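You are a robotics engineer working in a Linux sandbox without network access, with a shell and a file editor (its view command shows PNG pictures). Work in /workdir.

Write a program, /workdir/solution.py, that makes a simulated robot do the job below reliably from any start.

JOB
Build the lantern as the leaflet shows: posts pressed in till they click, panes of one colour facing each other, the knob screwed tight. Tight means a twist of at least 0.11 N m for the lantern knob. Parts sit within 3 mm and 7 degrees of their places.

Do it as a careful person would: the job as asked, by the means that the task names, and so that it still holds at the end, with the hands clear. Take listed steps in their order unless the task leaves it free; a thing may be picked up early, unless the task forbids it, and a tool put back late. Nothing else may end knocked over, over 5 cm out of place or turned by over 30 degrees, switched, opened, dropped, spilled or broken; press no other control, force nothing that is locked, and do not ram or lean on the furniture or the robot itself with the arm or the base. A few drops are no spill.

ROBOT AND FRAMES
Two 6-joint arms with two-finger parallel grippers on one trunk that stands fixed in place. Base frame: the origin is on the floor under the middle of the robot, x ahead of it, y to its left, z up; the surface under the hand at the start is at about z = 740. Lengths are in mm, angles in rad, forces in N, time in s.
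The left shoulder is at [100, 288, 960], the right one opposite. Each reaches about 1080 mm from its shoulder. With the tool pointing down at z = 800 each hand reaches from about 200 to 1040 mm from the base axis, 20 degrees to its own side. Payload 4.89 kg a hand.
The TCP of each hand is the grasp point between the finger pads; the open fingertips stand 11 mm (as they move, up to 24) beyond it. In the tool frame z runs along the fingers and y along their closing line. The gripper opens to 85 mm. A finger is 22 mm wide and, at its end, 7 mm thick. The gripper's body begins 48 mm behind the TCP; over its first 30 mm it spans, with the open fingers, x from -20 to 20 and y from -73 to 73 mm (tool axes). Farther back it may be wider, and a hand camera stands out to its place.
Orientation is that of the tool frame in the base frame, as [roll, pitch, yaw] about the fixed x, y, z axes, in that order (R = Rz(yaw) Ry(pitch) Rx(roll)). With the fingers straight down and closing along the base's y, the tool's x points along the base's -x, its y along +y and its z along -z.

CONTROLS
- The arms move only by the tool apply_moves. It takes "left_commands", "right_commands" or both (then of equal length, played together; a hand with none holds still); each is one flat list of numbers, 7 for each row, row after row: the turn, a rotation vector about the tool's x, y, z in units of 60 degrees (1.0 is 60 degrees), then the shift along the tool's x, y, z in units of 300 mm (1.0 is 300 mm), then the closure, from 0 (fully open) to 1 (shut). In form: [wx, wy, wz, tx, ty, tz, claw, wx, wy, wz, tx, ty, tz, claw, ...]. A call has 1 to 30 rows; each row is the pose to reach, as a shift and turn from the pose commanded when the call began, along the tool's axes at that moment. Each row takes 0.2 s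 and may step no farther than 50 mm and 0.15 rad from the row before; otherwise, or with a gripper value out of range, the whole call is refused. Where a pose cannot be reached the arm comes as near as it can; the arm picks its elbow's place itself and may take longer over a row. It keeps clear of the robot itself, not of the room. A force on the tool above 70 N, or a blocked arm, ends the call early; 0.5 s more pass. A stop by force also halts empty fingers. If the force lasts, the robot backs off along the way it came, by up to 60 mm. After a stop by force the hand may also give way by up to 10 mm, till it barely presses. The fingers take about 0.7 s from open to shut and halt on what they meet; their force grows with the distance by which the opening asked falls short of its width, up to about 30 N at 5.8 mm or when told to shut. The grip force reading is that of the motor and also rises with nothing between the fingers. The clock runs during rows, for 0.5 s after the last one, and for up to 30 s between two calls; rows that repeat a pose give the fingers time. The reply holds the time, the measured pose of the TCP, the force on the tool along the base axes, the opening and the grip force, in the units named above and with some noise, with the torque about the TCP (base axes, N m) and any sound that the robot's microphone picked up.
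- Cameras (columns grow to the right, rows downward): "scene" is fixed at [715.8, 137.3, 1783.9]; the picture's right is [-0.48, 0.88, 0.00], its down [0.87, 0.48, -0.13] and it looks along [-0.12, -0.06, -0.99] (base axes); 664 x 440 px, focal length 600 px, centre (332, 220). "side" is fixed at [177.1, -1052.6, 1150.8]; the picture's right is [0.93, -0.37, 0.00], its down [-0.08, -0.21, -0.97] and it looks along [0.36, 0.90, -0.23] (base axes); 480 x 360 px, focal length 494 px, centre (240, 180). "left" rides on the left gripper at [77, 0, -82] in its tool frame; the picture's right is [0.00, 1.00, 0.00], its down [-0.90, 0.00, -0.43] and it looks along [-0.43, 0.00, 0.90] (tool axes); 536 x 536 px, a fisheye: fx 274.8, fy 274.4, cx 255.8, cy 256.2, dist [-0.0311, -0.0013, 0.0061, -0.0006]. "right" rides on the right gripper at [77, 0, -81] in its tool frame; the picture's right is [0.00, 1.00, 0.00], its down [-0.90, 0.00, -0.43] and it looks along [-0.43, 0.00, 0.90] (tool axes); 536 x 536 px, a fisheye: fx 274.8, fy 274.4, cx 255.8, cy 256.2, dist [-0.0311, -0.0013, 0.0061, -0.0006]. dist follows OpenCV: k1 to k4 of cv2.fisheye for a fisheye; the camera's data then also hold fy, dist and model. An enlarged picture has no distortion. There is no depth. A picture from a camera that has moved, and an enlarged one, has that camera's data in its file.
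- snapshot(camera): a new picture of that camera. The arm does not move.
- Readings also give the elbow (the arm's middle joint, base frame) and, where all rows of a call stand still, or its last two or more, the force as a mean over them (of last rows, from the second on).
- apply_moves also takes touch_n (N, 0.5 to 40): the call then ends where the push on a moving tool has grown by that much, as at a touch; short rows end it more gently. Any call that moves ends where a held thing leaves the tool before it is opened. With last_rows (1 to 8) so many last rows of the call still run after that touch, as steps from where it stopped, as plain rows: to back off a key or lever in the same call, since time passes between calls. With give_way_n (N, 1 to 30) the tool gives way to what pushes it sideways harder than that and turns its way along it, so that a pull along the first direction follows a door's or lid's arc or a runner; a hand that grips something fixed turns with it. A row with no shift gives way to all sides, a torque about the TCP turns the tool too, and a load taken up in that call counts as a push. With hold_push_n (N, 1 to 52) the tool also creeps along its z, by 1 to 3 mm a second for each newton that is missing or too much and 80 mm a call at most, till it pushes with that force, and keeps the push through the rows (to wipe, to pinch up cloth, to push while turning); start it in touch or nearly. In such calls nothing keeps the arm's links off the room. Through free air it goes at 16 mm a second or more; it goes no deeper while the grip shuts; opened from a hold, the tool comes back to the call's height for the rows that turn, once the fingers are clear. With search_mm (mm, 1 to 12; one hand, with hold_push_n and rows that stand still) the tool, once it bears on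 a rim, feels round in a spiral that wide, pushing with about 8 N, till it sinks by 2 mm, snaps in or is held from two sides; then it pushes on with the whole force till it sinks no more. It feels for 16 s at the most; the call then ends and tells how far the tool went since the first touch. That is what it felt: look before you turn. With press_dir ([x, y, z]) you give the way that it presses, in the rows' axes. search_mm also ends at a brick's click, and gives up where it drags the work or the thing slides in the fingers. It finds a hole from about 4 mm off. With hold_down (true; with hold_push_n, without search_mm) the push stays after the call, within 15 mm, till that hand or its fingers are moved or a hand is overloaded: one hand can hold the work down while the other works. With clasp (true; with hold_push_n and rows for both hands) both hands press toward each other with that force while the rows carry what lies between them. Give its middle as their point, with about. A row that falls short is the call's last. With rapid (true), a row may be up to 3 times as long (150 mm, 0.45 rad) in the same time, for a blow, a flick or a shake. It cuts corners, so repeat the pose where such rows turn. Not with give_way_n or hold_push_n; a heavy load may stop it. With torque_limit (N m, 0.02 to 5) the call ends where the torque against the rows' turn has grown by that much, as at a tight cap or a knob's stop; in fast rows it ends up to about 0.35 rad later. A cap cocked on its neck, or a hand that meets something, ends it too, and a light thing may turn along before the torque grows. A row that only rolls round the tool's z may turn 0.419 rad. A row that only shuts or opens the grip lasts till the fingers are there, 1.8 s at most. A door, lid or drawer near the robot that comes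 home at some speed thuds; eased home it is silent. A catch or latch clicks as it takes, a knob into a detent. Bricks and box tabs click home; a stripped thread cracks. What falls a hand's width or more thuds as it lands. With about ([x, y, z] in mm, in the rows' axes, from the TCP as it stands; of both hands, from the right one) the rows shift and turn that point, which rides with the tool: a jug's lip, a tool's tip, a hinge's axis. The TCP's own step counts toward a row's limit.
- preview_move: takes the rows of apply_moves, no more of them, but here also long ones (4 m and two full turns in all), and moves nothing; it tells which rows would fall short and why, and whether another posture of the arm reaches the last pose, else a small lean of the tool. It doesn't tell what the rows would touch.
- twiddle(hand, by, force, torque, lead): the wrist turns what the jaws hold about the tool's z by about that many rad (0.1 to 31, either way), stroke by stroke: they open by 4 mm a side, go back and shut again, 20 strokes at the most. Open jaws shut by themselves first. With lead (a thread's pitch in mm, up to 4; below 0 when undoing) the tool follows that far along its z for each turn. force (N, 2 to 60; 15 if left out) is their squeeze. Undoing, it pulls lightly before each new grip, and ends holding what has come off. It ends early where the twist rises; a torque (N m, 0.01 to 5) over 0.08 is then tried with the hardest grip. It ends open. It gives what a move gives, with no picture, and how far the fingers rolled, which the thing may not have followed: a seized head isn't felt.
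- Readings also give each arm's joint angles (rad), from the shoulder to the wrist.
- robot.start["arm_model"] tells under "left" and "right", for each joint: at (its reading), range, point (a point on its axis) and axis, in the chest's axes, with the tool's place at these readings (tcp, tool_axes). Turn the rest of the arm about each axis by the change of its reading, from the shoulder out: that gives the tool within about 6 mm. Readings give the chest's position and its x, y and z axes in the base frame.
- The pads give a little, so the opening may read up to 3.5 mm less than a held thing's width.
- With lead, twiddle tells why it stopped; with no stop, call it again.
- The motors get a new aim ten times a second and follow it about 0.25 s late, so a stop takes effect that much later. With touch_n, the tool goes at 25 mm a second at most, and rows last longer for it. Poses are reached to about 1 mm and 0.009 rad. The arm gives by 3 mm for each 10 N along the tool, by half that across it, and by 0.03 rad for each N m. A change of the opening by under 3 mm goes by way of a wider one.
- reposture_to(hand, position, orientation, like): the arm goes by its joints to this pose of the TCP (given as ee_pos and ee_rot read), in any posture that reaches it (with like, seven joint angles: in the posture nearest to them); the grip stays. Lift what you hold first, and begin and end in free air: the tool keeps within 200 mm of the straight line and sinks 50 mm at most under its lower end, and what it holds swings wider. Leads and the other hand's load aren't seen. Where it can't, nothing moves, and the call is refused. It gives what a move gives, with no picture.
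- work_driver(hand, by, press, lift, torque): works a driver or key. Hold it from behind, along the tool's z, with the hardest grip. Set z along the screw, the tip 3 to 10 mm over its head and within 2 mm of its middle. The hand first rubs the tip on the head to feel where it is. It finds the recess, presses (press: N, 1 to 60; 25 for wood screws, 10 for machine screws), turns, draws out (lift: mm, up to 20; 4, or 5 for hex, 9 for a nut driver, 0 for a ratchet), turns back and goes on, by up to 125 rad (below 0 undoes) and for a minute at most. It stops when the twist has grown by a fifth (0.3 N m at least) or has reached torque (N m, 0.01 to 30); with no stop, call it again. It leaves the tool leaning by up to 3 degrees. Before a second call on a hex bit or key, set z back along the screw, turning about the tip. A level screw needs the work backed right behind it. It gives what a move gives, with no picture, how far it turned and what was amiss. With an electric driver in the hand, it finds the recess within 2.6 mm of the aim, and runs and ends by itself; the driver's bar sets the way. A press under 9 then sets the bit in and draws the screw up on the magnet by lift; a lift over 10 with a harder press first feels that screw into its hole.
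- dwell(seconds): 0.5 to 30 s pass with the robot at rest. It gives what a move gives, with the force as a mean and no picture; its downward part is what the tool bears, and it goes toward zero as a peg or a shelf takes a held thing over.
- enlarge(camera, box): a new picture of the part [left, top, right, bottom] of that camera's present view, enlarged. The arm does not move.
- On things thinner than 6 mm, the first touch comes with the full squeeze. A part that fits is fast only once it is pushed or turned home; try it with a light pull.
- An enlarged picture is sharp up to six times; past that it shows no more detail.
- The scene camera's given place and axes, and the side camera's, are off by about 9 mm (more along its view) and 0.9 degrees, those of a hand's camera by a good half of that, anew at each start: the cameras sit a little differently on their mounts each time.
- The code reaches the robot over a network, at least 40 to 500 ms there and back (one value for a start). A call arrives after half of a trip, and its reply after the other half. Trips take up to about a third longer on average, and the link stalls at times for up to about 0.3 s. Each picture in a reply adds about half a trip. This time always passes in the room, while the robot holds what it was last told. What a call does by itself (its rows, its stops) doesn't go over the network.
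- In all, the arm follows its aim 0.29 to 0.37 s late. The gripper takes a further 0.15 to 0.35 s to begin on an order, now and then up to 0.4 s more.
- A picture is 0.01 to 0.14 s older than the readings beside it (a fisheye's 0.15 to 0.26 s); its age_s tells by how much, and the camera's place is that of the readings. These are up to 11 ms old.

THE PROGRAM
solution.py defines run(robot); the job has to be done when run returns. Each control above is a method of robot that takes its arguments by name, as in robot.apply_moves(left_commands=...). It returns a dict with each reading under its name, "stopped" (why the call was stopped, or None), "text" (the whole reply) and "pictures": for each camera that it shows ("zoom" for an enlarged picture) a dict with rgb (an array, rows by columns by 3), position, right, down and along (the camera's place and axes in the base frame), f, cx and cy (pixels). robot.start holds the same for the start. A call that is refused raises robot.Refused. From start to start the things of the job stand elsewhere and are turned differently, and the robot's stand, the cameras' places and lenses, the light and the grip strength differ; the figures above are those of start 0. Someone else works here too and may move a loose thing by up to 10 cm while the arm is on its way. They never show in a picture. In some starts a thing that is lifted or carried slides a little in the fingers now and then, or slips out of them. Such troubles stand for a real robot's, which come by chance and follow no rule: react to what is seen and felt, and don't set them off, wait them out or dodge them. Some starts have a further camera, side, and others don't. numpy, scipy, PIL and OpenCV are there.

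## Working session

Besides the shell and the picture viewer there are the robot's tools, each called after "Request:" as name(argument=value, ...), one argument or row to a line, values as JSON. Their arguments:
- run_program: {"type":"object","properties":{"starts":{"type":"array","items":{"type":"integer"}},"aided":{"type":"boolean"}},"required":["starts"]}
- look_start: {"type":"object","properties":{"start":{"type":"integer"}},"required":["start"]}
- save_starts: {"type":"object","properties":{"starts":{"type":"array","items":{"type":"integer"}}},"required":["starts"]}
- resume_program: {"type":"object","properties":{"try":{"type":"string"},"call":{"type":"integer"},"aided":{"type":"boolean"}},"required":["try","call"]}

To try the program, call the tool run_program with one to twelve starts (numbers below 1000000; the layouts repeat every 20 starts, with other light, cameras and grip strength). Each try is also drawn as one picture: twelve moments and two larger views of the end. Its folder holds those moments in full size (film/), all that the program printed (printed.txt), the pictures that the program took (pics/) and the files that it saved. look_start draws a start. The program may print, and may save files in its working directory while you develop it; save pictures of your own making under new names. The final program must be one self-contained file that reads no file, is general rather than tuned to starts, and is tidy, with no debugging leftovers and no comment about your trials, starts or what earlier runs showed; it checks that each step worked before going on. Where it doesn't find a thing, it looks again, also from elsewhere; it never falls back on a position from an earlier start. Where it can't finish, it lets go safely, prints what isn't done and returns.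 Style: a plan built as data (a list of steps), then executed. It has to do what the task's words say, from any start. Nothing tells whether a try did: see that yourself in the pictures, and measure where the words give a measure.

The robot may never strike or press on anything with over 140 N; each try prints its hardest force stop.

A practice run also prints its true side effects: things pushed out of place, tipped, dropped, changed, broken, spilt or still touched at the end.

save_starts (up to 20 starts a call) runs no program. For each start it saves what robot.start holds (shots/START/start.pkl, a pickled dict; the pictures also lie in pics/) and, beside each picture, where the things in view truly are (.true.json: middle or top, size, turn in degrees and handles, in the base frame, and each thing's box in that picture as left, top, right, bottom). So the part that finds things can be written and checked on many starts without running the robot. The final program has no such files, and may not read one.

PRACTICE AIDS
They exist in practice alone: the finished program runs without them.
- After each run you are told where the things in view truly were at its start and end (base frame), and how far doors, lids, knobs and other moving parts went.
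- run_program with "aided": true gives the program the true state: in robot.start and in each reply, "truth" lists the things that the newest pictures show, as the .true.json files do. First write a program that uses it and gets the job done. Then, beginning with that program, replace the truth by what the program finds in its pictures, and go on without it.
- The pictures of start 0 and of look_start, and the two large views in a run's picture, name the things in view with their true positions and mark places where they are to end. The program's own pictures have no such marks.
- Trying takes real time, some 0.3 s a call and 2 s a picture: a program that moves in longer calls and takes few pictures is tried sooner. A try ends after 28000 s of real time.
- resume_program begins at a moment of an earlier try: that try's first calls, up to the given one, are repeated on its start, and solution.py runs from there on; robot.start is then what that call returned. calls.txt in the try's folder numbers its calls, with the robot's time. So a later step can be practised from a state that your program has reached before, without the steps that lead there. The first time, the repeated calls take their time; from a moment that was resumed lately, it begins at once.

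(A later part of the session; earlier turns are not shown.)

```bash
cd /workdir && ls && ls src keep w && wc -l src/*.py keep/final_020.py solution.py && cp solution.py w/solution_drop_build.py && cp keep/final_020.py solution.py && cat w/mk.sh
```

```text
keep
pics
runs
shots
solution.py
src
start0
w
keep:
020
022
final_020.py

src:
a_geometry.py
b_models.py
c_vision.py
d_hand.py
e_builder.py
f_rescue.py
g_plan.py

w:
a.png
b.png
bench.py
cal0.pkl
cat.py
core.py
devtail.py
drops.py
e1.py
e2.py
ed.py
errs.py
exp_servo.py
explib.py
explib2.py
final.py
gather.py
geo.py
m_drop.py
m_drop2.py
m_scene0.png
m_scene1.png
m_scene2.png
m_scene3.png
m_survey.py
meas.py
mk.sh
mont.py
play.py
show.py
slides.py
t1.py
t10.py
t11.py
t12.py
t13.py
t2.py
t3.py
t4.py
t5.py
t6.py
t7.py
t8.py
t9.py
vt.py
   121 src/a_geometry.py
   212 src/b_models.py
   210 src/c_vision.py
   166 src/d_hand.py
   487 src/e_builder.py
   165 src/f_rescue.py
    55 src/g_plan.py
  1154 keep/final_020.py
  1566 solution.py
  4136 total
#!/bin/bash
cd /workdir; cat src/[a-g]_*.py > w/final.py
if [ "$1" = final ]; then cp w/final.py solution.py; else cat w/final.py $1 w/devtail.py > solution.py; fi
python3 -c "import solution" && wc -l w/final.py
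```

```bash
cd /workdir && cat src/a_geometry.py src/b_models.py
```

```text
"""Builds the candle lantern with the two hand cameras, touch and the microphone.

Each part is found by matching a model of its outline to the pictures. The hand looks before it grips,
measures how the part sits in the fingers, lowers it by touch and looks again to check the result.
Lengths are in mm, angles in rad, forces in N.
"""
import copy
from dataclasses import dataclass
from functools import lru_cache
from itertools import product

import cv2
import numpy as np
from scipy.ndimage import gaussian_filter1d, map_coordinates
from scipy.spatial import ConvexHull
from scipy.spatial.transform import Rotation

UP = np.array([0.0, 0.0, 1.0])
QUARTER = np.pi / 2
TABLE = 740.0   # height of the table top
HOVER = 50.0    # gap under a carried part, more than it can slide in the fingers
THREAD = 6.0    # how far the knob screws down its stud
PITCH = 1.0     # of that thread
TIGHT = 0.11    # the least twist that the knob needs, N m
REST = 5        # rows of standing still before a picture
TRIES = 4       # of each step
PAD = 13.0      # from the TCP on to the middle of the pads' front half
WRIST = 242.0   # from the TCP back to the middle of the wrist
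STRETCH = 795.0  # the most that an arm is extended, from shoulder to wrist
# x and sideways distance of a hand that looks over the table; they are used in pairs
LOOKOUTS = (((480, 70), (680, 240)), ((500, 260), (670, 50)), ((400, 170), (590, 150)))
# yaw, sideways offset and height of a hand that looks at the base to tune its camera
CALIBRATION_VIEWS = ((0, 0, 290), (0, 120, 200), (-1.3, 0, 190), (0, 0, 160), (1.3, 0, 220))


class Trouble(Exception):
    """Something did not go as planned."""


class Slip(Trouble):
    """A part has slipped out of the fingers."""

    def __init__(self, part, source):
        super().__init__(f"the {part.name} slipped out of the fingers")
        self.part, self.source = part, source


# ---------------------------------------------------------------- geometry

def turn(vector):
    return cv2.Rodrigues(np.array(vector, float))[0]


def turn_of(matrix):
    return Rotation.from_matrix(matrix).as_rotvec()


def spin(yaw):
    return turn([0, 0, yaw])


def pointing_down(yaw):
    return spin(yaw) @ np.diag([-1.0, 1.0, -1.0])


def nearest(angle, period, wanted=0.0):
    """The angle nearest to the wanted one that differs from the given one by whole periods."""
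    return wanted + (angle - wanted + period / 2) % period - period / 2


def apart(a, b):
    return float(np.hypot(a[0] - b[0], a[1] - b[1]))


class Pose:
    """A rigid placement: position p and rotation R."""

    def __init__(self, p=(0, 0, 0), R=None):
        self.p = np.array(p, float)
        self.R = np.eye(3) if R is None else R

    def __call__(self, points):
        return np.asarray(points, float) @ self.R.T + self.p

    def __mul__(self, other):
        return Pose(self(other.p), self.R @ other.R)

    def inverse(self):
        return Pose(-self.p @ self.R, self.R.T)

    def shifted(self, by):
        return Pose(self.p + by, self.R)

    def at_height(self, z):
        return Pose([self.p[0], self.p[1], z], self.R)

    def nudged(self, x, pivot=(0, 0, 0)):
        """Shifted by x[:3] and turned by x[3:] about the pivot, all in its own axes."""
        R = turn(x[3:6])
        return self * Pose(x[:3] + pivot - R @ pivot, R)

    @property
    def yaw(self):
        return float(np.arctan2(-self.R[0, 1], self.R[1, 1]))

    @property
    def tilt(self):
        return float(np.arccos(np.clip(self.R[2, 2], -1, 1)))


def box(x, y, z):
    """Corners or grid points of a box; each argument is a half size or the values along that axis."""
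    axes = ((-v, v) if np.isscalar(v) else v for v in (x, y, z))
    return np.stack(np.meshgrid(*axes, indexing="ij"), -1).reshape(-1, 3).astype(float)


def drum(radius, z):
    angles = np.arange(12) * np.pi / 6
    return np.array([[radius * np.cos(a), radius * np.sin(a), c] for a in angles for c in z])


# ---------------------------------------------------------------- outlines of the parts

# Colour measures from white-balanced red, green, blue and their sum: about 1 on the part, 0 around it.
TINTS = {
    "wood": lambda r, g, b, s: ((r - b) / s - 0.04) / 0.13,
    "brass": lambda r, g, b, s: ((g - b) / s - 0.11) / 0.12,
    "orange": lambda r, g, b, s: ((r - g) / s - 0.11) / 0.10,
    "rosy": lambda r, g, b, s: ((r - 1.6 * g + 0.6 * b) / s - 0.025) / 0.07,
    "green": lambda r, g, b, s: (g - r) / s / 0.12,
    "glass": lambda r, g, b, s: np.maximum(((r - g) / s - 0.11) / 0.07, (g - r) / s / 0.08),
    "dark": lambda r, g, b, s: (0.75 - 1.5 * r + 0.5 * b) / 0.4,
    "light": lambda r, g, b, s: (r + g) / 0.4,
}
# An edge shows only if the face beside it is seen at the right slant (sine of the viewing angle).
TOP, FOOT, BACK = (-1.0, 0.12), (0.25, 1.0), (-1.0, 0.05)
STEEP, SHALLOW = (-0.707, 0.12), (-1.0, -0.707)


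@dataclass
class Edge:
    """Points along an edge, with its direction and the way from the part to its surroundings."""
    points: np.ndarray
    along: np.ndarray
    outward: np.ndarray
    tint: str
    slant: tuple
    front: np.ndarray = None

    def placed(self, pose):
        front = None if self.front is None else pose.R @ self.front
        return Edge(pose(self.points), self.along @ pose.R.T, self.outward @ pose.R.T, self.tint, self.slant, front)


def line(a, b, outward, tint, slant, front=None):
    a, b = np.array(a, float), np.array(b, float)
    length = np.linalg.norm(b - a)
    count = max(4, int(length / 4))
    points = a + np.outer((np.arange(count) + 0.5) / count, b - a)
    return [Edge(points, np.tile((b - a) / length, (count, 1)), np.tile(np.array(outward, float), (count, 1)),
                 tint, slant, front)]


def circle(radius, z, tint, slant):
    angles = np.linspace(0, 2 * np.pi, max(20, int(2.5 * radius)), endpoint=False)
    outward = np.c_[np.cos(angles), np.sin(angles), 0 * angles]
    return [Edge(outward * radius + z * UP, np.cross(UP, outward), outward, tint, slant)]


def rectangle(half_x, half_y, z, tint, slant, hole=False):
    edges = []
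    for k, (out, span) in enumerate([(half_x, half_y), (half_y, half_x)] * 2):
        span -= min(0.25 * span, 2.0)
        side = line([out, -span, z], [out, span, z], [-1 if hole else 1, 0, 0], tint, slant)
        edges += placed(side, Pose(R=spin(k * QUARTER)))
    return edges


def uprights(half_x, half_y, low, high, tint):
    edges = []
    for x in (-1, 1):
        for y in (-1, 1):
            ends = [x * half_x, y * half_y, low], [x * half_x, y * half_y, high]
            edges += line(*ends, [x, 0, 0], tint, BACK, np.array([0.0, y, 0]))
            edges += line(*ends, [0, y, 0], tint, BACK, np.array([x, 0.0, 0]))
    return edges


def placed(edges, pose):
    return [edge.placed(pose) for edge in edges]


def block(half_x, half_y, low, high, tint, hole=False):
    return rectangle(half_x, half_y, high, tint, TOP, hole) + rectangle(half_x, half_y, low, tint, FOOT, hole)


def cylinder(radius, low, high, tint):
    return circle(radius, high, tint, TOP) + circle(radius, low, tint, FOOT)


def pin(low, high):
    return circle(3, low + 0.2, "brass", FOOT) + circle(3, high - 2.0, "brass", TOP)


def spots(radius, z, count=8):
    angles = np.arange(count) * 2 * np.pi / count
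    return np.c_[radius * np.cos(angles), radius * np.sin(angles), np.full(count, z)]


def silhouette(corners, tint):
    """The edges of a convex solid; each shows where one of its faces is turned to the camera and the other away."""
    hull, edges = ConvexHull(corners), []
    for face, neighbours, normal in zip(hull.simplices, hull.neighbors, hull.equations[:, :3]):
        for k, other in enumerate(hull.equations[neighbours, :3]):
            if normal @ other < 0.999:
                edges += line(*corners[np.delete(face, k)], normal, tint, BACK, other)
    return edges


def pane_outline(tint):
    edges = uprights(43.5, 1.5, 25, 95, tint)
    for side in (-1, 1):
        edges += line([-40, 1.5 * side, 98], [40, 1.5 * side, 98], [0, side, 0], tint, (-1.0, 0.3))
        for x, z, slant in ((43.5, 96, STEEP), (41.5, 98, SHALLOW)):
            edges += line([side * x, -0.7, z], [side * x, 0.7, z], [side, 0, 0], tint, slant)
    return edges


# ---------------------------------------------------------------- the parts

@dataclass(eq=False)
class Part:
    """A part in its own frame: the origin is the middle of its underside, z is up, the fingers close along y."""
    name: str
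    edges: list
    solid: np.ndarray
    period: float            # the least turn that maps it onto itself, 0 if it is round
    grip: float = 0.0        # height of the grasp point
    width: float = 0.0       # between the shut fingers
    opening: float = 0.0     # of the fingers on the way in and out
    entry: float = 0.0       # how deep it goes into its seat
    push: float = 6.0        # force with which it is seated
    bar: float = 0.0         # sideways offset of the grasp point
    swivel: float = 0.004    # how far it may turn between the fingers
    rack: "Part" = None      # where it stands at the start, if not on the table
    foot: float = 0.0        # height of its underside in that rack
    lean: float = 0.0        # how far it may lean there
    slack: float = 2.0       # how far above its place it may seem to be when it is home
    held_edges: list = None  # what the camera sees of it in the fingers, if not its outline
    clicks: bool = False
    patches: tuple = ()      # (points, colour measure, its value there), to tell it from similar outlines

    @property
    def height(self):
        return self.solid[:, 2].max()

    @property
    def turns(self):
        """Turns about its axis that map it onto itself."""
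        return np.arange(0, 6.28, self.period or np.pi / 6)

    @property
    def middle(self):
        return self.height / 2 * UP

    @property
    def seen_edge_on(self):
        return self.held_edges == []


SLOTS = (-69, -23, 23, 69)
BASE = Part("base", rectangle(64.9, 64.9, 25.7, "wood", TOP) + cylinder(29, 25.7, 31, "dark"),
            box(65, 65, (0, 26)), QUARTER, patches=[(spots(14, 26), "wood", 1), (spots(45, 26, 4), "wood", 1)])
POST_RACK = Part("post holder", block(90, 22, 0, 7, "wood"), box(90, 22, (0, 17)), np.pi,
                 patches=[([[x, 0, z] for x in SLOTS for z in (30, 60, 90)], "dark", 1)])
PANE_RACK = Part("pane holder", block(90, 52, 0, 25, "wood"), box(90, 52, (0, 25)), np.pi,
                 patches=[([[x, y, 70] for x in SLOTS for y in (-25, 0, 25)], "glass", 1)])
DISH = Part("dish", cylinder(24.8, 0.3, 16, "brass"), drum(25, (0, 16)), 0,
            grip=27, width=50, opening=66, entry=5, push=5, patches=[(spots(14, 10), "brass", 1)])
CANDLE = Part("candle", circle(20, 48.5, "brass", STEEP) + circle(18.5, 50, "brass", SHALLOW)
              + circle(20, 0.5, "brass", FOOT), drum(20, (0, 59)), 0,
              grip=38, width=40, opening=58, entry=12, push=5, slack=4, patches=[(spots(12, 50), "brass", 1)])
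CANDLE.held_edges = CANDLE.edges + circle(20, 0.5, "light", FOOT)
POST = Part("post", uprights(8, 8, 12, 106, "dark") + rectangle(8, 8, 10, "dark", FOOT) + pin(110, 119),
            box(8, 8, (0, 119)), QUARTER,
            grip=76, width=16, opening=34, entry=10, push=15, rack=POST_RACK, foot=7, clicks=True)
ORANGE, GREEN = (Part(f"{tint} pane", pane_outline(tint), box(43.5, 1.5, (0, 98)), np.pi,
                      grip=68, width=3, opening=20, entry=100, push=8, rack=PANE_RACK, foot=5, lean=0.03,
                      slack=55, held_edges=[]) for tint in ("orange", "green"))
FRAME = Part("frame", block(65, 65, 0, 13, "wood") + block(30.5, 30.5, 0, 13, "wood", hole=True),
             box(65, 65, (0, 13)), QUARTER,
             grip=24.5, width=34.3, opening=52, entry=9, push=8, bar=47.75,
             patches=[(spots(12, 6), "wood", 0), (spots(48, 13, 4), "wood", 1)])
HOOD = Part("hood", block(42, 42, 8, 11, "dark") + pin(46, 58), np.r_[box(42, 42, (0, 11)), drum(16, (46, 58))],
            QUARTER, grip=52, width=32, opening=50, entry=8, push=8, swivel=0.08, patches=[(spots(30, 14), "dark", 1)])
KNOB = Part("knob", circle(13.5, 24, "brass", TOP) + circle(9, 0.5, "brass", (0.5, 1.0))
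            + circle(13.5, 12.5, "brass", (0.25, 0.45)), drum(13.5, (0, 28)), 0,
            grip=32.5, width=27, opening=45, entry=2, push=4, slack=1.5, patches=[(spots(7, 20), "brass", 1)])
LOOSE_PARTS = (DISH, CANDLE, POST, ORANGE, GREEN, FRAME, HOOD, KNOB)
KINDS = (FRAME, HOOD, POST_RACK, PANE_RACK, CANDLE, DISH, KNOB)  # what lies on the table, the plainest to see first


@dataclass
class Tumble:
    """How to recognise and take a part that has fallen over."""
    edges: list     # its outline from any side
    patches: list
    lies: list      # (turn about x, turn about y, height of its middle) in which it may come to rest
    holds: list     # (x, z, the tool's lean about y) for the middle of the pads
    openings: list  # (opening of the fingers, angle by which the lower one first lifts the part)


TUMBLES = {
    POST: Tumble(silhouette(box(8, 8, (10, 109)), "dark"),
                 [(box([0], [0], range(4, 106, 8)), "dark", 1), (box([0], [0], (114, 116)), "brass", 1)],
                 [(0, 0, 63), (0, 0.25, 66), (0, 1.3, 24), (0, 1.57, 8), (0, 1.57, 32), (0, 1.85, 24)],
                 [(x, z, lean) for z in (25, 45, 70, 95) for x, lean in ((0, 0), (0, 0.8), (10, 0.8), (6, 0.95), (6, 1.57))],
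                 [(32, 0), (23, 0)]),
    CANDLE: Tumble(silhouette(drum(20.3, (0.5, 49.5)), "brass"),
                   [(box(8, 8, (10, 40)), "brass", 1), (box([0], [0], [56]), "brass", 0)],
                   [(0, 0, 29.5), (0, 1.57, 20)], [(0, 32, 0.8), (0, 28, 1.57)], [(58, 0)]),
    KNOB: Tumble(silhouette(drum(13.7, (13, 24)), "brass") + silhouette(drum(9.2, (0, 10)), "brass")
                 + silhouette(drum(3.2, (0, 0.5)), "dark"), [(box(4, 4, (5, 22)), "brass", 1)],
                 [(0, 0, 14), (0, 1.57, 13.5), (0, 3.14, 14)], [(5, 19, 0.8), (0, 18, 1.57), (5, 10, 2.36)], [(43, 0)]),
}
for pane, tint in ((ORANGE, "rosy"), (GREEN, "green")):
    TUMBLES[pane] = Tumble(
        silhouette(pane.solid, tint), [(box((-33, 0, 33), [0], (30, 60, 90)), tint, 1)],
        [(0, 0, 54), (0, 0.24, 63), (0.27, 0, 70), (0.54, 0, 65), (1.05, 0, 50), (1.25, 0, 17), (1.57, 0, 26)],
        [(0, 80, 0), (0, 88, 0), (33, 55, 0.8), (36, 32, 0.95), (36, 35, 0.95)] + [(33, z, 1.57) for z in range(14, 85, 4)],
        [(12, 0), (32, 0.6)])
```

```bash
cd /workdir && cat src/c_vision.py src/d_hand.py
```

```text
# ---------------------------------------------------------------- vision

def camera_pose(picture):
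    u, _, v = np.linalg.svd(np.array([picture[key] for key in ("right", "down", "along")]).T)
    return Pose(picture["position"], u @ v)


def pixels(lens, points):
    """Pixel coordinates of points given in the camera's frame."""
    x, y, z = np.moveaxis(points, -1, 0)
    if lens.get("dist") is None:
        scale = 1 / np.maximum(z, 1.0)
    else:
        radius = np.hypot(x, y) + 1e-9
        angle = np.arctan2(radius, z)
        scale = angle * (1 + sum(k * angle ** (2 * i + 2) for i, k in enumerate(lens["dist"]))) / radius
    return np.stack([lens["cx"] + lens["f"] * x * scale, lens["cy"] + lens.get("fy", lens["f"]) * y * scale], -1)


class View:
    """A picture with the camera's pose, its colour measures and the regions that are hidden."""

    def __init__(self, picture, camera, white):
        self.lens, self.camera = picture, camera
        self.rgb = (picture["rgb"] / white).astype(np.float32)
        self.clear = np.zeros(self.rgb.shape[:2], np.uint8)
        self.clear[3:-3, 3:-3] = 1
        if picture.get("dist") is not None:
            rows, columns = np.indices(self.clear.shape)
            self.clear[np.hypot(columns - picture["cx"], rows - picture["cy"]) > 280] = 0
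        self.tints = {}

    def tint(self, name):
        if name not in self.tints:
            r, g, b = cv2.split(cv2.GaussianBlur(self.rgb, (0, 0), 0.6))
            self.tints[name] = TINTS[name](r, g, b, r + g + b + 0.2)
        return self.tints[name]

    def project(self, points):
        return pixels(self.lens, self.camera.inverse()(points))

    def without(self, solids):
        """The same view with the regions covered by these convex solids (world points) marked hidden."""
        view = copy.copy(self)
        view.clear = self.clear.copy()
        for corners in solids:
            hull = cv2.convexHull(np.clip(self.project(corners), -9000, 9000).astype(np.int32))
            cv2.fillConvexPoly(view.clear, hull, 0)
        return view

    def shows(self, uv):
        return map_coordinates(self.clear, [uv[..., 1], uv[..., 0]], order=0) > 0

    def sample(self, tint, points):
        """The colour measure, between 0 and 1, at those of the world points that are in view."""
        uv = self.project(points)
        return np.clip(map_coordinates(self.tint(tint), uv[self.shows(uv)].T[::-1], order=1), 0, 1)

    def flat(self, image, xs, ys, z):
        """The image resampled on a level grid at height z, and where that grid is in view."""
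        uv = self.project(np.stack([*np.meshgrid(xs, ys, indexing="ij"), np.full((len(xs), len(ys)), z)], -1))
        uv = uv.astype(np.float32)
        return cv2.remap(image, uv, None, cv2.INTER_LINEAR), cv2.remap(self.clear, uv, None, cv2.INTER_NEAREST)


def candidates(view, edges, centre, radius, yaws, cell, count=3):
    """The likeliest upright poses of an outline within the radius round the centre, best first."""
    pad = int(max(np.hypot(*edge.points[:, :2].T).max() for edge in edges) / cell) + 4
    steps = np.arange(-int(radius / cell) - pad, int(radius / cell) + pad + 1) * cell
    xs, ys, size = centre[0] + steps, centre[1] + steps, len(steps) - 2 * pad
    slopes, scores = {}, np.zeros((len(yaws), size, size), np.float32)
    for edge in edges:
        for point, outward in list(zip(edge.points, edge.outward))[::2]:
            key = edge.tint, round(point[2] / cell)
            if key not in slopes:
                level, seen = view.flat(np.clip(view.tint(edge.tint), 0, 1), xs, ys, centre[2] + point[2])
                level = cv2.GaussianBlur(level, (0, 0), 1.0)
                slopes[key] = [-slope * seen for slope in np.gradient(level)]
            for score, yaw in zip(scores, yaws):
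                c, s = np.cos(yaw), np.sin(yaw)
                i, j = (pad + round(v / cell) for v in (c * point[0] - s * point[1], s * point[0] + c * point[1]))
                for slope, share in zip(slopes[key], (c * outward[0] - s * outward[1], s * outward[0] + c * outward[1])):
                    score += np.float32(share) * slope[i:i + size, j:j + size]
    best, found = scores.max(0), []
    for _ in range(count):
        i, j = np.unravel_index(best.argmax(), best.shape)
        found.append(Pose([xs[pad + i], ys[pad + j], centre[2]], spin(yaws[scores[:, i, j].argmax()])))
        cv2.circle(best, (int(j), int(i)), 6, -1.0, -1)
    return found


def match(view, edges, pose, reach):
    """Looks across each visible edge point for the colour step; pose is the part's in the camera's frame.

    Gives the points, the steps' pixels, the normals in mm per pixel, and the steps' strengths.
    """
    eye, rows = pose.inverse().p, [(np.zeros((0, 3)), np.zeros((0, 2)), np.zeros((0, 2)), np.zeros(0))]
    for tint in sorted({edge.tint for edge in edges}):
        shown = []
        for edge in (edge for edge in edges if edge.tint == tint):
            ray = eye - edge.points
            slant = (ray * edge.outward).sum(1) / np.linalg.norm(ray, axis=1)
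            keep = (slant > edge.slant[0]) & (slant < edge.slant[1]) & (edge.front is None or ray @ edge.front > 0)
            shown.append(np.stack([edge.points, edge.along, edge.outward], 1)[keep])
        points, along, outward = np.concatenate(shown).transpose(1, 0, 2)
        uv = pixels(view.lens, pose(points))
        tangent = pixels(view.lens, pose(points + 0.1 * along)) - uv
        tangent /= np.linalg.norm(tangent, axis=1, keepdims=True)
        normal = tangent[:, ::-1] * [1, -1]
        normal *= np.sign(((pixels(view.lens, pose(points + 0.1 * outward)) - uv) * normal).sum(1))[:, None]
        keep = view.shows(uv - 3 * normal) & view.shows(uv + 3 * normal)
        if not keep.any():
            continue
        points, uv, tangent, normal = points[keep], uv[keep], tangent[keep], normal[keep]
        scale = np.linalg.norm(eye - points, axis=1) / view.lens["f"]
        if view.lens.get("dist") is None:
            scale *= pose(points)[:, 2] / np.linalg.norm(eye - points, axis=1)
        span = np.maximum(reach / scale, 2.0)[:, None]
        offsets = np.arange(-int(span.max()) - 5, int(span.max()) + 5.1, 0.5)
        spots = uv[:, None, None] + offsets[:, None, None] * normal[:, None, None] \
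            + np.arange(-1.5, 2)[:, None] * tangent[:, None, None]
        profile = map_coordinates(view.tint(tint), [spots[..., 1], spots[..., 0]], order=1, mode="nearest").mean(2)
        drop = -9 * gaussian_filter1d(profile, 2.0, axis=1, order=1)
        peaks = (drop >= np.roll(drop, 1, 1)) & (drop >= np.roll(drop, -1, 1)) & (abs(offsets) <= span)
        merit = np.where(peaks, np.minimum(drop, 1.5) * (1 - 0.5 * (offsets / span) ** 2), 0)
        each, i = np.arange(len(uv)), np.clip(merit.argmax(1), 1, len(offsets) - 2)
        before, peak, after = drop[each, i - 1], drop[each, i], drop[each, i + 1]
        offset = offsets[i] + np.clip(0.25 * (before - after) / np.minimum(before - 2 * peak + after, -1e-6), -0.5, 0.5)
        strength = np.clip((peak - 0.1) / 0.3, 0, 1) * (merit[each, i] > 0)
        rows.append((points, uv + offset[:, None] * normal, normal * scale[:, None], strength))
    return [np.concatenate(column) for column in zip(*rows)]


def adjust(sights, poses_for, spread, reach):
    """Finds the numbers x, expected near 0 with the given spread, that lay the edges on the pictures.

    Each sight is a view with edges; poses_for(x) gives the pose of the edges in each view's camera frame.
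    Also gives the share of the edge points that agree.
    """
    spread = np.array(spread, float)
    x, free, agreement = np.zeros(len(spread)), np.flatnonzero(spread), 0.0
    for span in (reach, max(reach / 2, 1.0), max(reach / 4, 1.0), 1.0):
        matches = [match(view, edges, pose, span) for (view, edges), pose in zip(sights, poses_for(x))]

        def misses(x):
            return np.concatenate([((pixels(view.lens, pose(points)) - spots) * normals).sum(1) for
                                   (view, _), pose, (points, spots, normals, _) in zip(sights, poses_for(x), matches)])

        strength = np.concatenate([m[3] for m in matches])
        pixel = np.concatenate([np.linalg.norm(m[2], axis=1) for m in matches])
        start, miss = x.copy(), misses(x)
        slope = np.array([(misses(x + 1e-3 * spread * (np.arange(len(x)) == k)) - miss) / 1e-3 for k in free]).T
        for width in (span, span / 2, span / 3, span / 4):
            left = miss + slope @ ((x - start)[free] / spread[free])
            weight = strength / (1 + (left / np.maximum(width, 0.5 * pixel)) ** 2) ** 2 / 0.3 ** 2
            step = np.linalg.solve(slope.T * weight @ slope + np.eye(len(free)),
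                                   -slope.T @ (weight * left) - x[free] / spread[free])
            x[free] += step * spread[free]
        agreement = (strength * np.exp(-0.5 * (misses(x) / np.maximum(0.4, 0.7 * pixel)) ** 2)).sum() / max(len(miss), 12)
    return x, float(agreement)


def fit(sights, guess, spread, reach=4.0, pivot=(0, 0, 0)):
    """The pose near the guess that fits the sights, and the share of the outline that agrees."""
    seen = [view.camera.inverse() * guess for view, _ in sights]
    x, agreement = adjust(sights, lambda x: [pose.nudged(x, pivot) for pose in seen], spread, reach)
    return guess.nudged(x, pivot), agreement


def colour_share(views, part, pose):
    """How well the part's patches show their colours if it has this pose, from 0 to 1."""
    shares = [np.concatenate([view.sample(tint, pose(points)) for view in views]) - wanted
              for points, tint, wanted in part.patches]
    return float(np.prod([min(1.0, 1.2 - abs(share.mean())) if len(share) else 0.7 for share in shares]))


def search(views, part, guess, radius, cell, any_turn=False, count=3):
    """Upright poses of the part round the guess, each with how well it explains the views, best first."""
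    if not part.period:
        turns = np.zeros(1)
    elif any_turn:
        turns = np.arange(-part.period / 2, part.period / 2, 0.07)
    else:
        turns = np.zeros(1) if part is POST else np.arange(-3, 4) * 0.04
    spread, found = [4, 4, 0, part.lean, 0, 0.05 if len(turns) > 1 else 0], []
    for view in views:
        for pose in candidates(view, part.edges, guess.p, radius, guess.yaw + turns, cell, count):
            if all(apart(pose.p, other.p) > cell for other, _ in found):
                pose, agreement = fit([(each, part.edges) for each in views], pose, spread, 2 + cell)
                found.append((pose, agreement * colour_share(views, part, pose)))
    return sorted(found, key=lambda result: -result[1])


def search_fallen(views, part, centre, radius):
    """Poses of the part round the centre, standing or fallen, each with how well it explains the views, best first."""
    tumble, guesses, found = TUMBLES[part], [], []
    for roll, pitch, height in tumble.lies:
        lie = Pose(R=turn([roll, pitch, 0])) * Pose(-part.middle)
        for view in views:
            for pose in candidates(view, placed(tumble.edges, lie), [*centre[:2], TABLE + height], radius,
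                                   np.arange(0, 6.28, 0.1), 3.0):
                guesses += [(pose, lie), (pose * Pose(R=spin(np.pi)), lie)][:1 + (pitch > 1)]
    spread = [6, 6, 6, 0.12, 0.12, 0.12] if part.rack else [6, 6, 0, 0, 0, 0.2]
    for pose, lie in sorted(guesses, key=lambda guess: -colour_share(views, tumble, guess[0] * guess[1]))[:40]:
        for reach in (8, 3):
            pose, agreement = fit([(view, placed(tumble.edges, lie)) for view in views], pose, spread, reach)
        found.append((pose * lie, agreement * colour_share(views, tumble, pose * lie)))
    return sorted(found, key=lambda result: -result[1])


# ---------------------------------------------------------------- one arm with its camera

def gripper_solids(width):
    """Convex pieces of the gripper in the tool frame: first those that its camera sees, then the others."""
    tip = np.sqrt(57.15 ** 2 - (width / 2 - 5) ** 2) - 33.15
    seen = [box(20, 20, (-70, -47))]
    for side in (-1, 1):
        inner = side * width / 2
        seen.append(box(12, (inner, inner + side * 10), (tip + 1, tip - 40)))
        seen.append(np.r_[box(15, (inner + side * 4, inner + side * 26), (tip - 38, tip - 50)),
                          box(20, (side * 8, side * (56 + 0.2 * width)), (-65, -80))])
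    return seen, [box((-54, -20), 13, (-82, -120)), box((65, 98), 13, (-79, -115)), drum(39, (-100, -200)),
                  drum(65, (-200, -300))]


@lru_cache
def gripper_faces(width):
    return [np.unique(ConvexHull(solid).equations.round(4), axis=0) for solids in gripper_solids(width) for solid in solids]


def clearance(tool, opening, obstacles):
    """The least gap between the gripper in this pose and the points of obstacles."""
    points = tool.inverse()(obstacles)
    points = points[np.hypot(points[:, 0], points[:, 1]) < 130]
    return min(float((points @ faces[:, :3].T + faces[:, 3]).max(1).min(initial=99.0)) for faces in gripper_faces(opening))


class Hand:
    def __init__(self, robot, side):
        self.robot, self.side, self.sign = robot, side, 1 if side == "left" else -1
        self.sounds = ""
        self.read(robot.start)
        self.start = self.tool.p
        self.shoulder = np.add(robot.start["chest position"], robot.start["arm_model"][side]["point"][0])
        self.aim, self.doubt, self.opening = self.tool, np.full(3, 0.5), 85.0
        self.lens = robot.start["pictures"][side]
        self.mount = self.tool.inverse() * camera_pose(self.lens)
        self.correction = Pose()
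        first = View(self.lens, camera_pose(self.lens), 1.0)
        colours, seen = first.flat(first.rgb, np.arange(330, 760, 8.0), np.arange(-450, 450, 8.0), TABLE)
        colours = colours[seen > 0]
        self.white = np.median(colours[colours.sum(1) > 0.8 * np.median(colours.sum(1))], axis=0)
        self.load, self.hold, self.source = None, None, None  # the part held, its pose in the tool, where it was

    def read(self, reply):
        def reading(name):
            return np.array(reply[f"{self.side}_{name}"], float)

        self.tool = Pose(reading("ee_pos"), Rotation.from_euler("xyz", reading("ee_rot")).as_matrix())
        self.width, self.torque = float(reading("gripper_width")), reading("ft_torque")
        self.wrist = self.sign * reading("joint angles")[-1]
        self.stopped, self.text = reply.get("stopped"), reply.get("text", "")
        self.sounds += "".join(row for row in self.text.splitlines() if row.startswith("heard"))

    def play(self, poses, **options):
        """Runs one call through the poses and keeps track of the commanded pose, to which rows refer."""
        back, rows = self.aim.inverse(), []
        for pose in poses:
            step = back * pose
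            rows += [*turn_of(step.R) / (np.pi / 3), *step.p / 300, 1 - self.opening / 85]
        path = [self.aim, *poses]
        self.read(self.robot.apply_moves(**{f"{self.side}_commands": [float(v) for v in rows]}, **options))
        end = poses[-1]
        if self.stopped or "hold_push_n" in options or np.linalg.norm(self.tool.p - end.p) > 6:
            self.resume(min(path[::-1], key=lambda pose: apart(pose.p, self.tool.p)))
        elif np.linalg.norm(end.p - self.aim.p) > 3:
            gain = self.doubt / (self.doubt + (0.25 if "touch_n" in options else 3.0))
            self.aim = Pose(end.p + gain * (self.tool.p - end.p), end.R @ turn(0.1 * turn_of(end.R.T @ self.tool.R)))
            self.doubt = (1 - gain) * self.doubt + 0.02
        else:
            self.aim = end

    def resume(self, expected):
        """After a call that ended by itself, takes the commanded pose from the expected and the measured one."""
        if apart(expected.p, self.tool.p) < 3 and np.linalg.norm(turn_of(expected.R.T @ self.tool.R)) < 0.03:
            self.aim, self.doubt = expected.at_height(self.tool.p[2]), self.doubt + [0.1, 0.1, 4.0]
        else:
            self.aim, self.doubt = self.tool, np.full(3, 4.0)

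    def follow(self, legs, rest=0, **options):
        """Moves straight through each (pose, mm per row) in turn, then rests for so many rows."""
        poses, here = [], self.aim
        for goal, step in legs:
            swing = goal.yaw - here.yaw
            lean = turn_of((spin(swing) @ here.R).T @ goal.R)
            count = int(max(np.linalg.norm(goal.p - here.p) / step, (abs(swing) + np.linalg.norm(lean)) / 0.13)) + 1
            poses += [Pose(here.p + (goal.p - here.p) * t, spin(swing * t) @ here.R @ turn(lean * t))
                      for t in np.arange(1, count + 1) / count]
            here = goal
        poses += [here] * rest
        while poses:
            size = len(poses) if len(poses) <= 30 else min(30, len(poses) - rest - 1)
            if np.linalg.norm(poses[0].p - self.aim.p) > 49.5:
                raise Trouble(f"the {self.side} hand fell short of its path")
            self.play(poses[:size], **options)
            poses = [] if self.stopped else poses[size:]
        if self.load and self.width < max(1.2, self.load.width - 5):
            part, self.load = self.load, None
            raise Slip(part, self.source)
        if self.stopped and not options:
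            raise Trouble(f"the {self.side} hand was stopped on its way")

    def feel(self, goal, force, rest=0):
        """Moves slowly to the goal; tells whether it touched something on the way."""
        self.follow([(goal, 5.0)], rest, touch_n=force)
        return bool(self.stopped)

    def grip(self, opening):
        self.opening = opening
        self.play([self.aim])

    def close_on(self, part, hold, source):
        opening = self.opening
        self.grip(0)
        if not max(1.2, part.width - 4) < self.width < part.width + 2.5:
            self.grip(opening)
            raise Trouble(f"the fingers did not close on the {part.name}")
        self.load, self.hold, self.source = part, hold, source

    def roll(self, angle, step, **options):
        """Turns the tool about its own axis, clockwise as seen from behind."""
        count = int(abs(angle) / step) + 1
        self.play([self.aim * Pose(R=spin(angle * k / count)) for k in range(1, count + 1)], **options)

    def twist(self):
        """The torque that the wrist bears about the vertical, as a mean of some readings."""
        torques = []
        for _ in range(5):
            self.read(self.robot.dwell(seconds=0.5))
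            torques.append(self.torque[2])
        return float(np.mean(torques))

    def look(self, points=None):
        """A view of these world points, enlarged, or else the camera's whole picture."""
        for _ in range(3):
            expected = self.tool * self.mount
            if points is None:
                picture = self.robot.snapshot(camera=self.side)["pictures"][self.side]
            else:
                uv = np.clip(pixels(self.lens, (expected * self.correction).inverse()(points)), 0, 536)
                size = np.clip(np.ptp(uv, axis=0).max(), 60, 400)
                corner = np.clip((uv.min(0) + uv.max(0) - size) / 2, 0, 536 - size)
                window = [int(v) for v in (*corner, *(corner + size))]
                picture = self.robot.enlarge(camera=self.side, box=window)["pictures"]["zoom"]
            camera = camera_pose(picture)
            self.tool = camera * self.mount.inverse()
            if np.linalg.norm(camera.p - expected.p) < 0.35:
                break
        view = View(picture, camera * self.correction, self.white)
        return view.without([self.tool(solid) for solid in gripper_solids(self.width)[0]])

    def stretch(self, tool):
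        """How far the arm is extended with the tool in this pose."""
        wrist = tool([0, 0, -WRIST]) - self.shoulder
        return float(np.hypot(np.sqrt(max(wrist[:2] @ wrist[:2] - 134 ** 2, 0)) - 100, wrist[2]))

    def within_reach(self, tool):
        """This pose, drawn level toward the shoulder as far as needed."""
        while self.stretch(tool) > STRETCH:
            tool = tool.shifted(0.01 * (self.shoulder - tool.p) * [1, 1, 0])
        return tool

    def easy_yaw(self, point):
        return 0.4 * np.arctan2(point[1] - self.shoulder[1], point[0] - self.shoulder[0])
```

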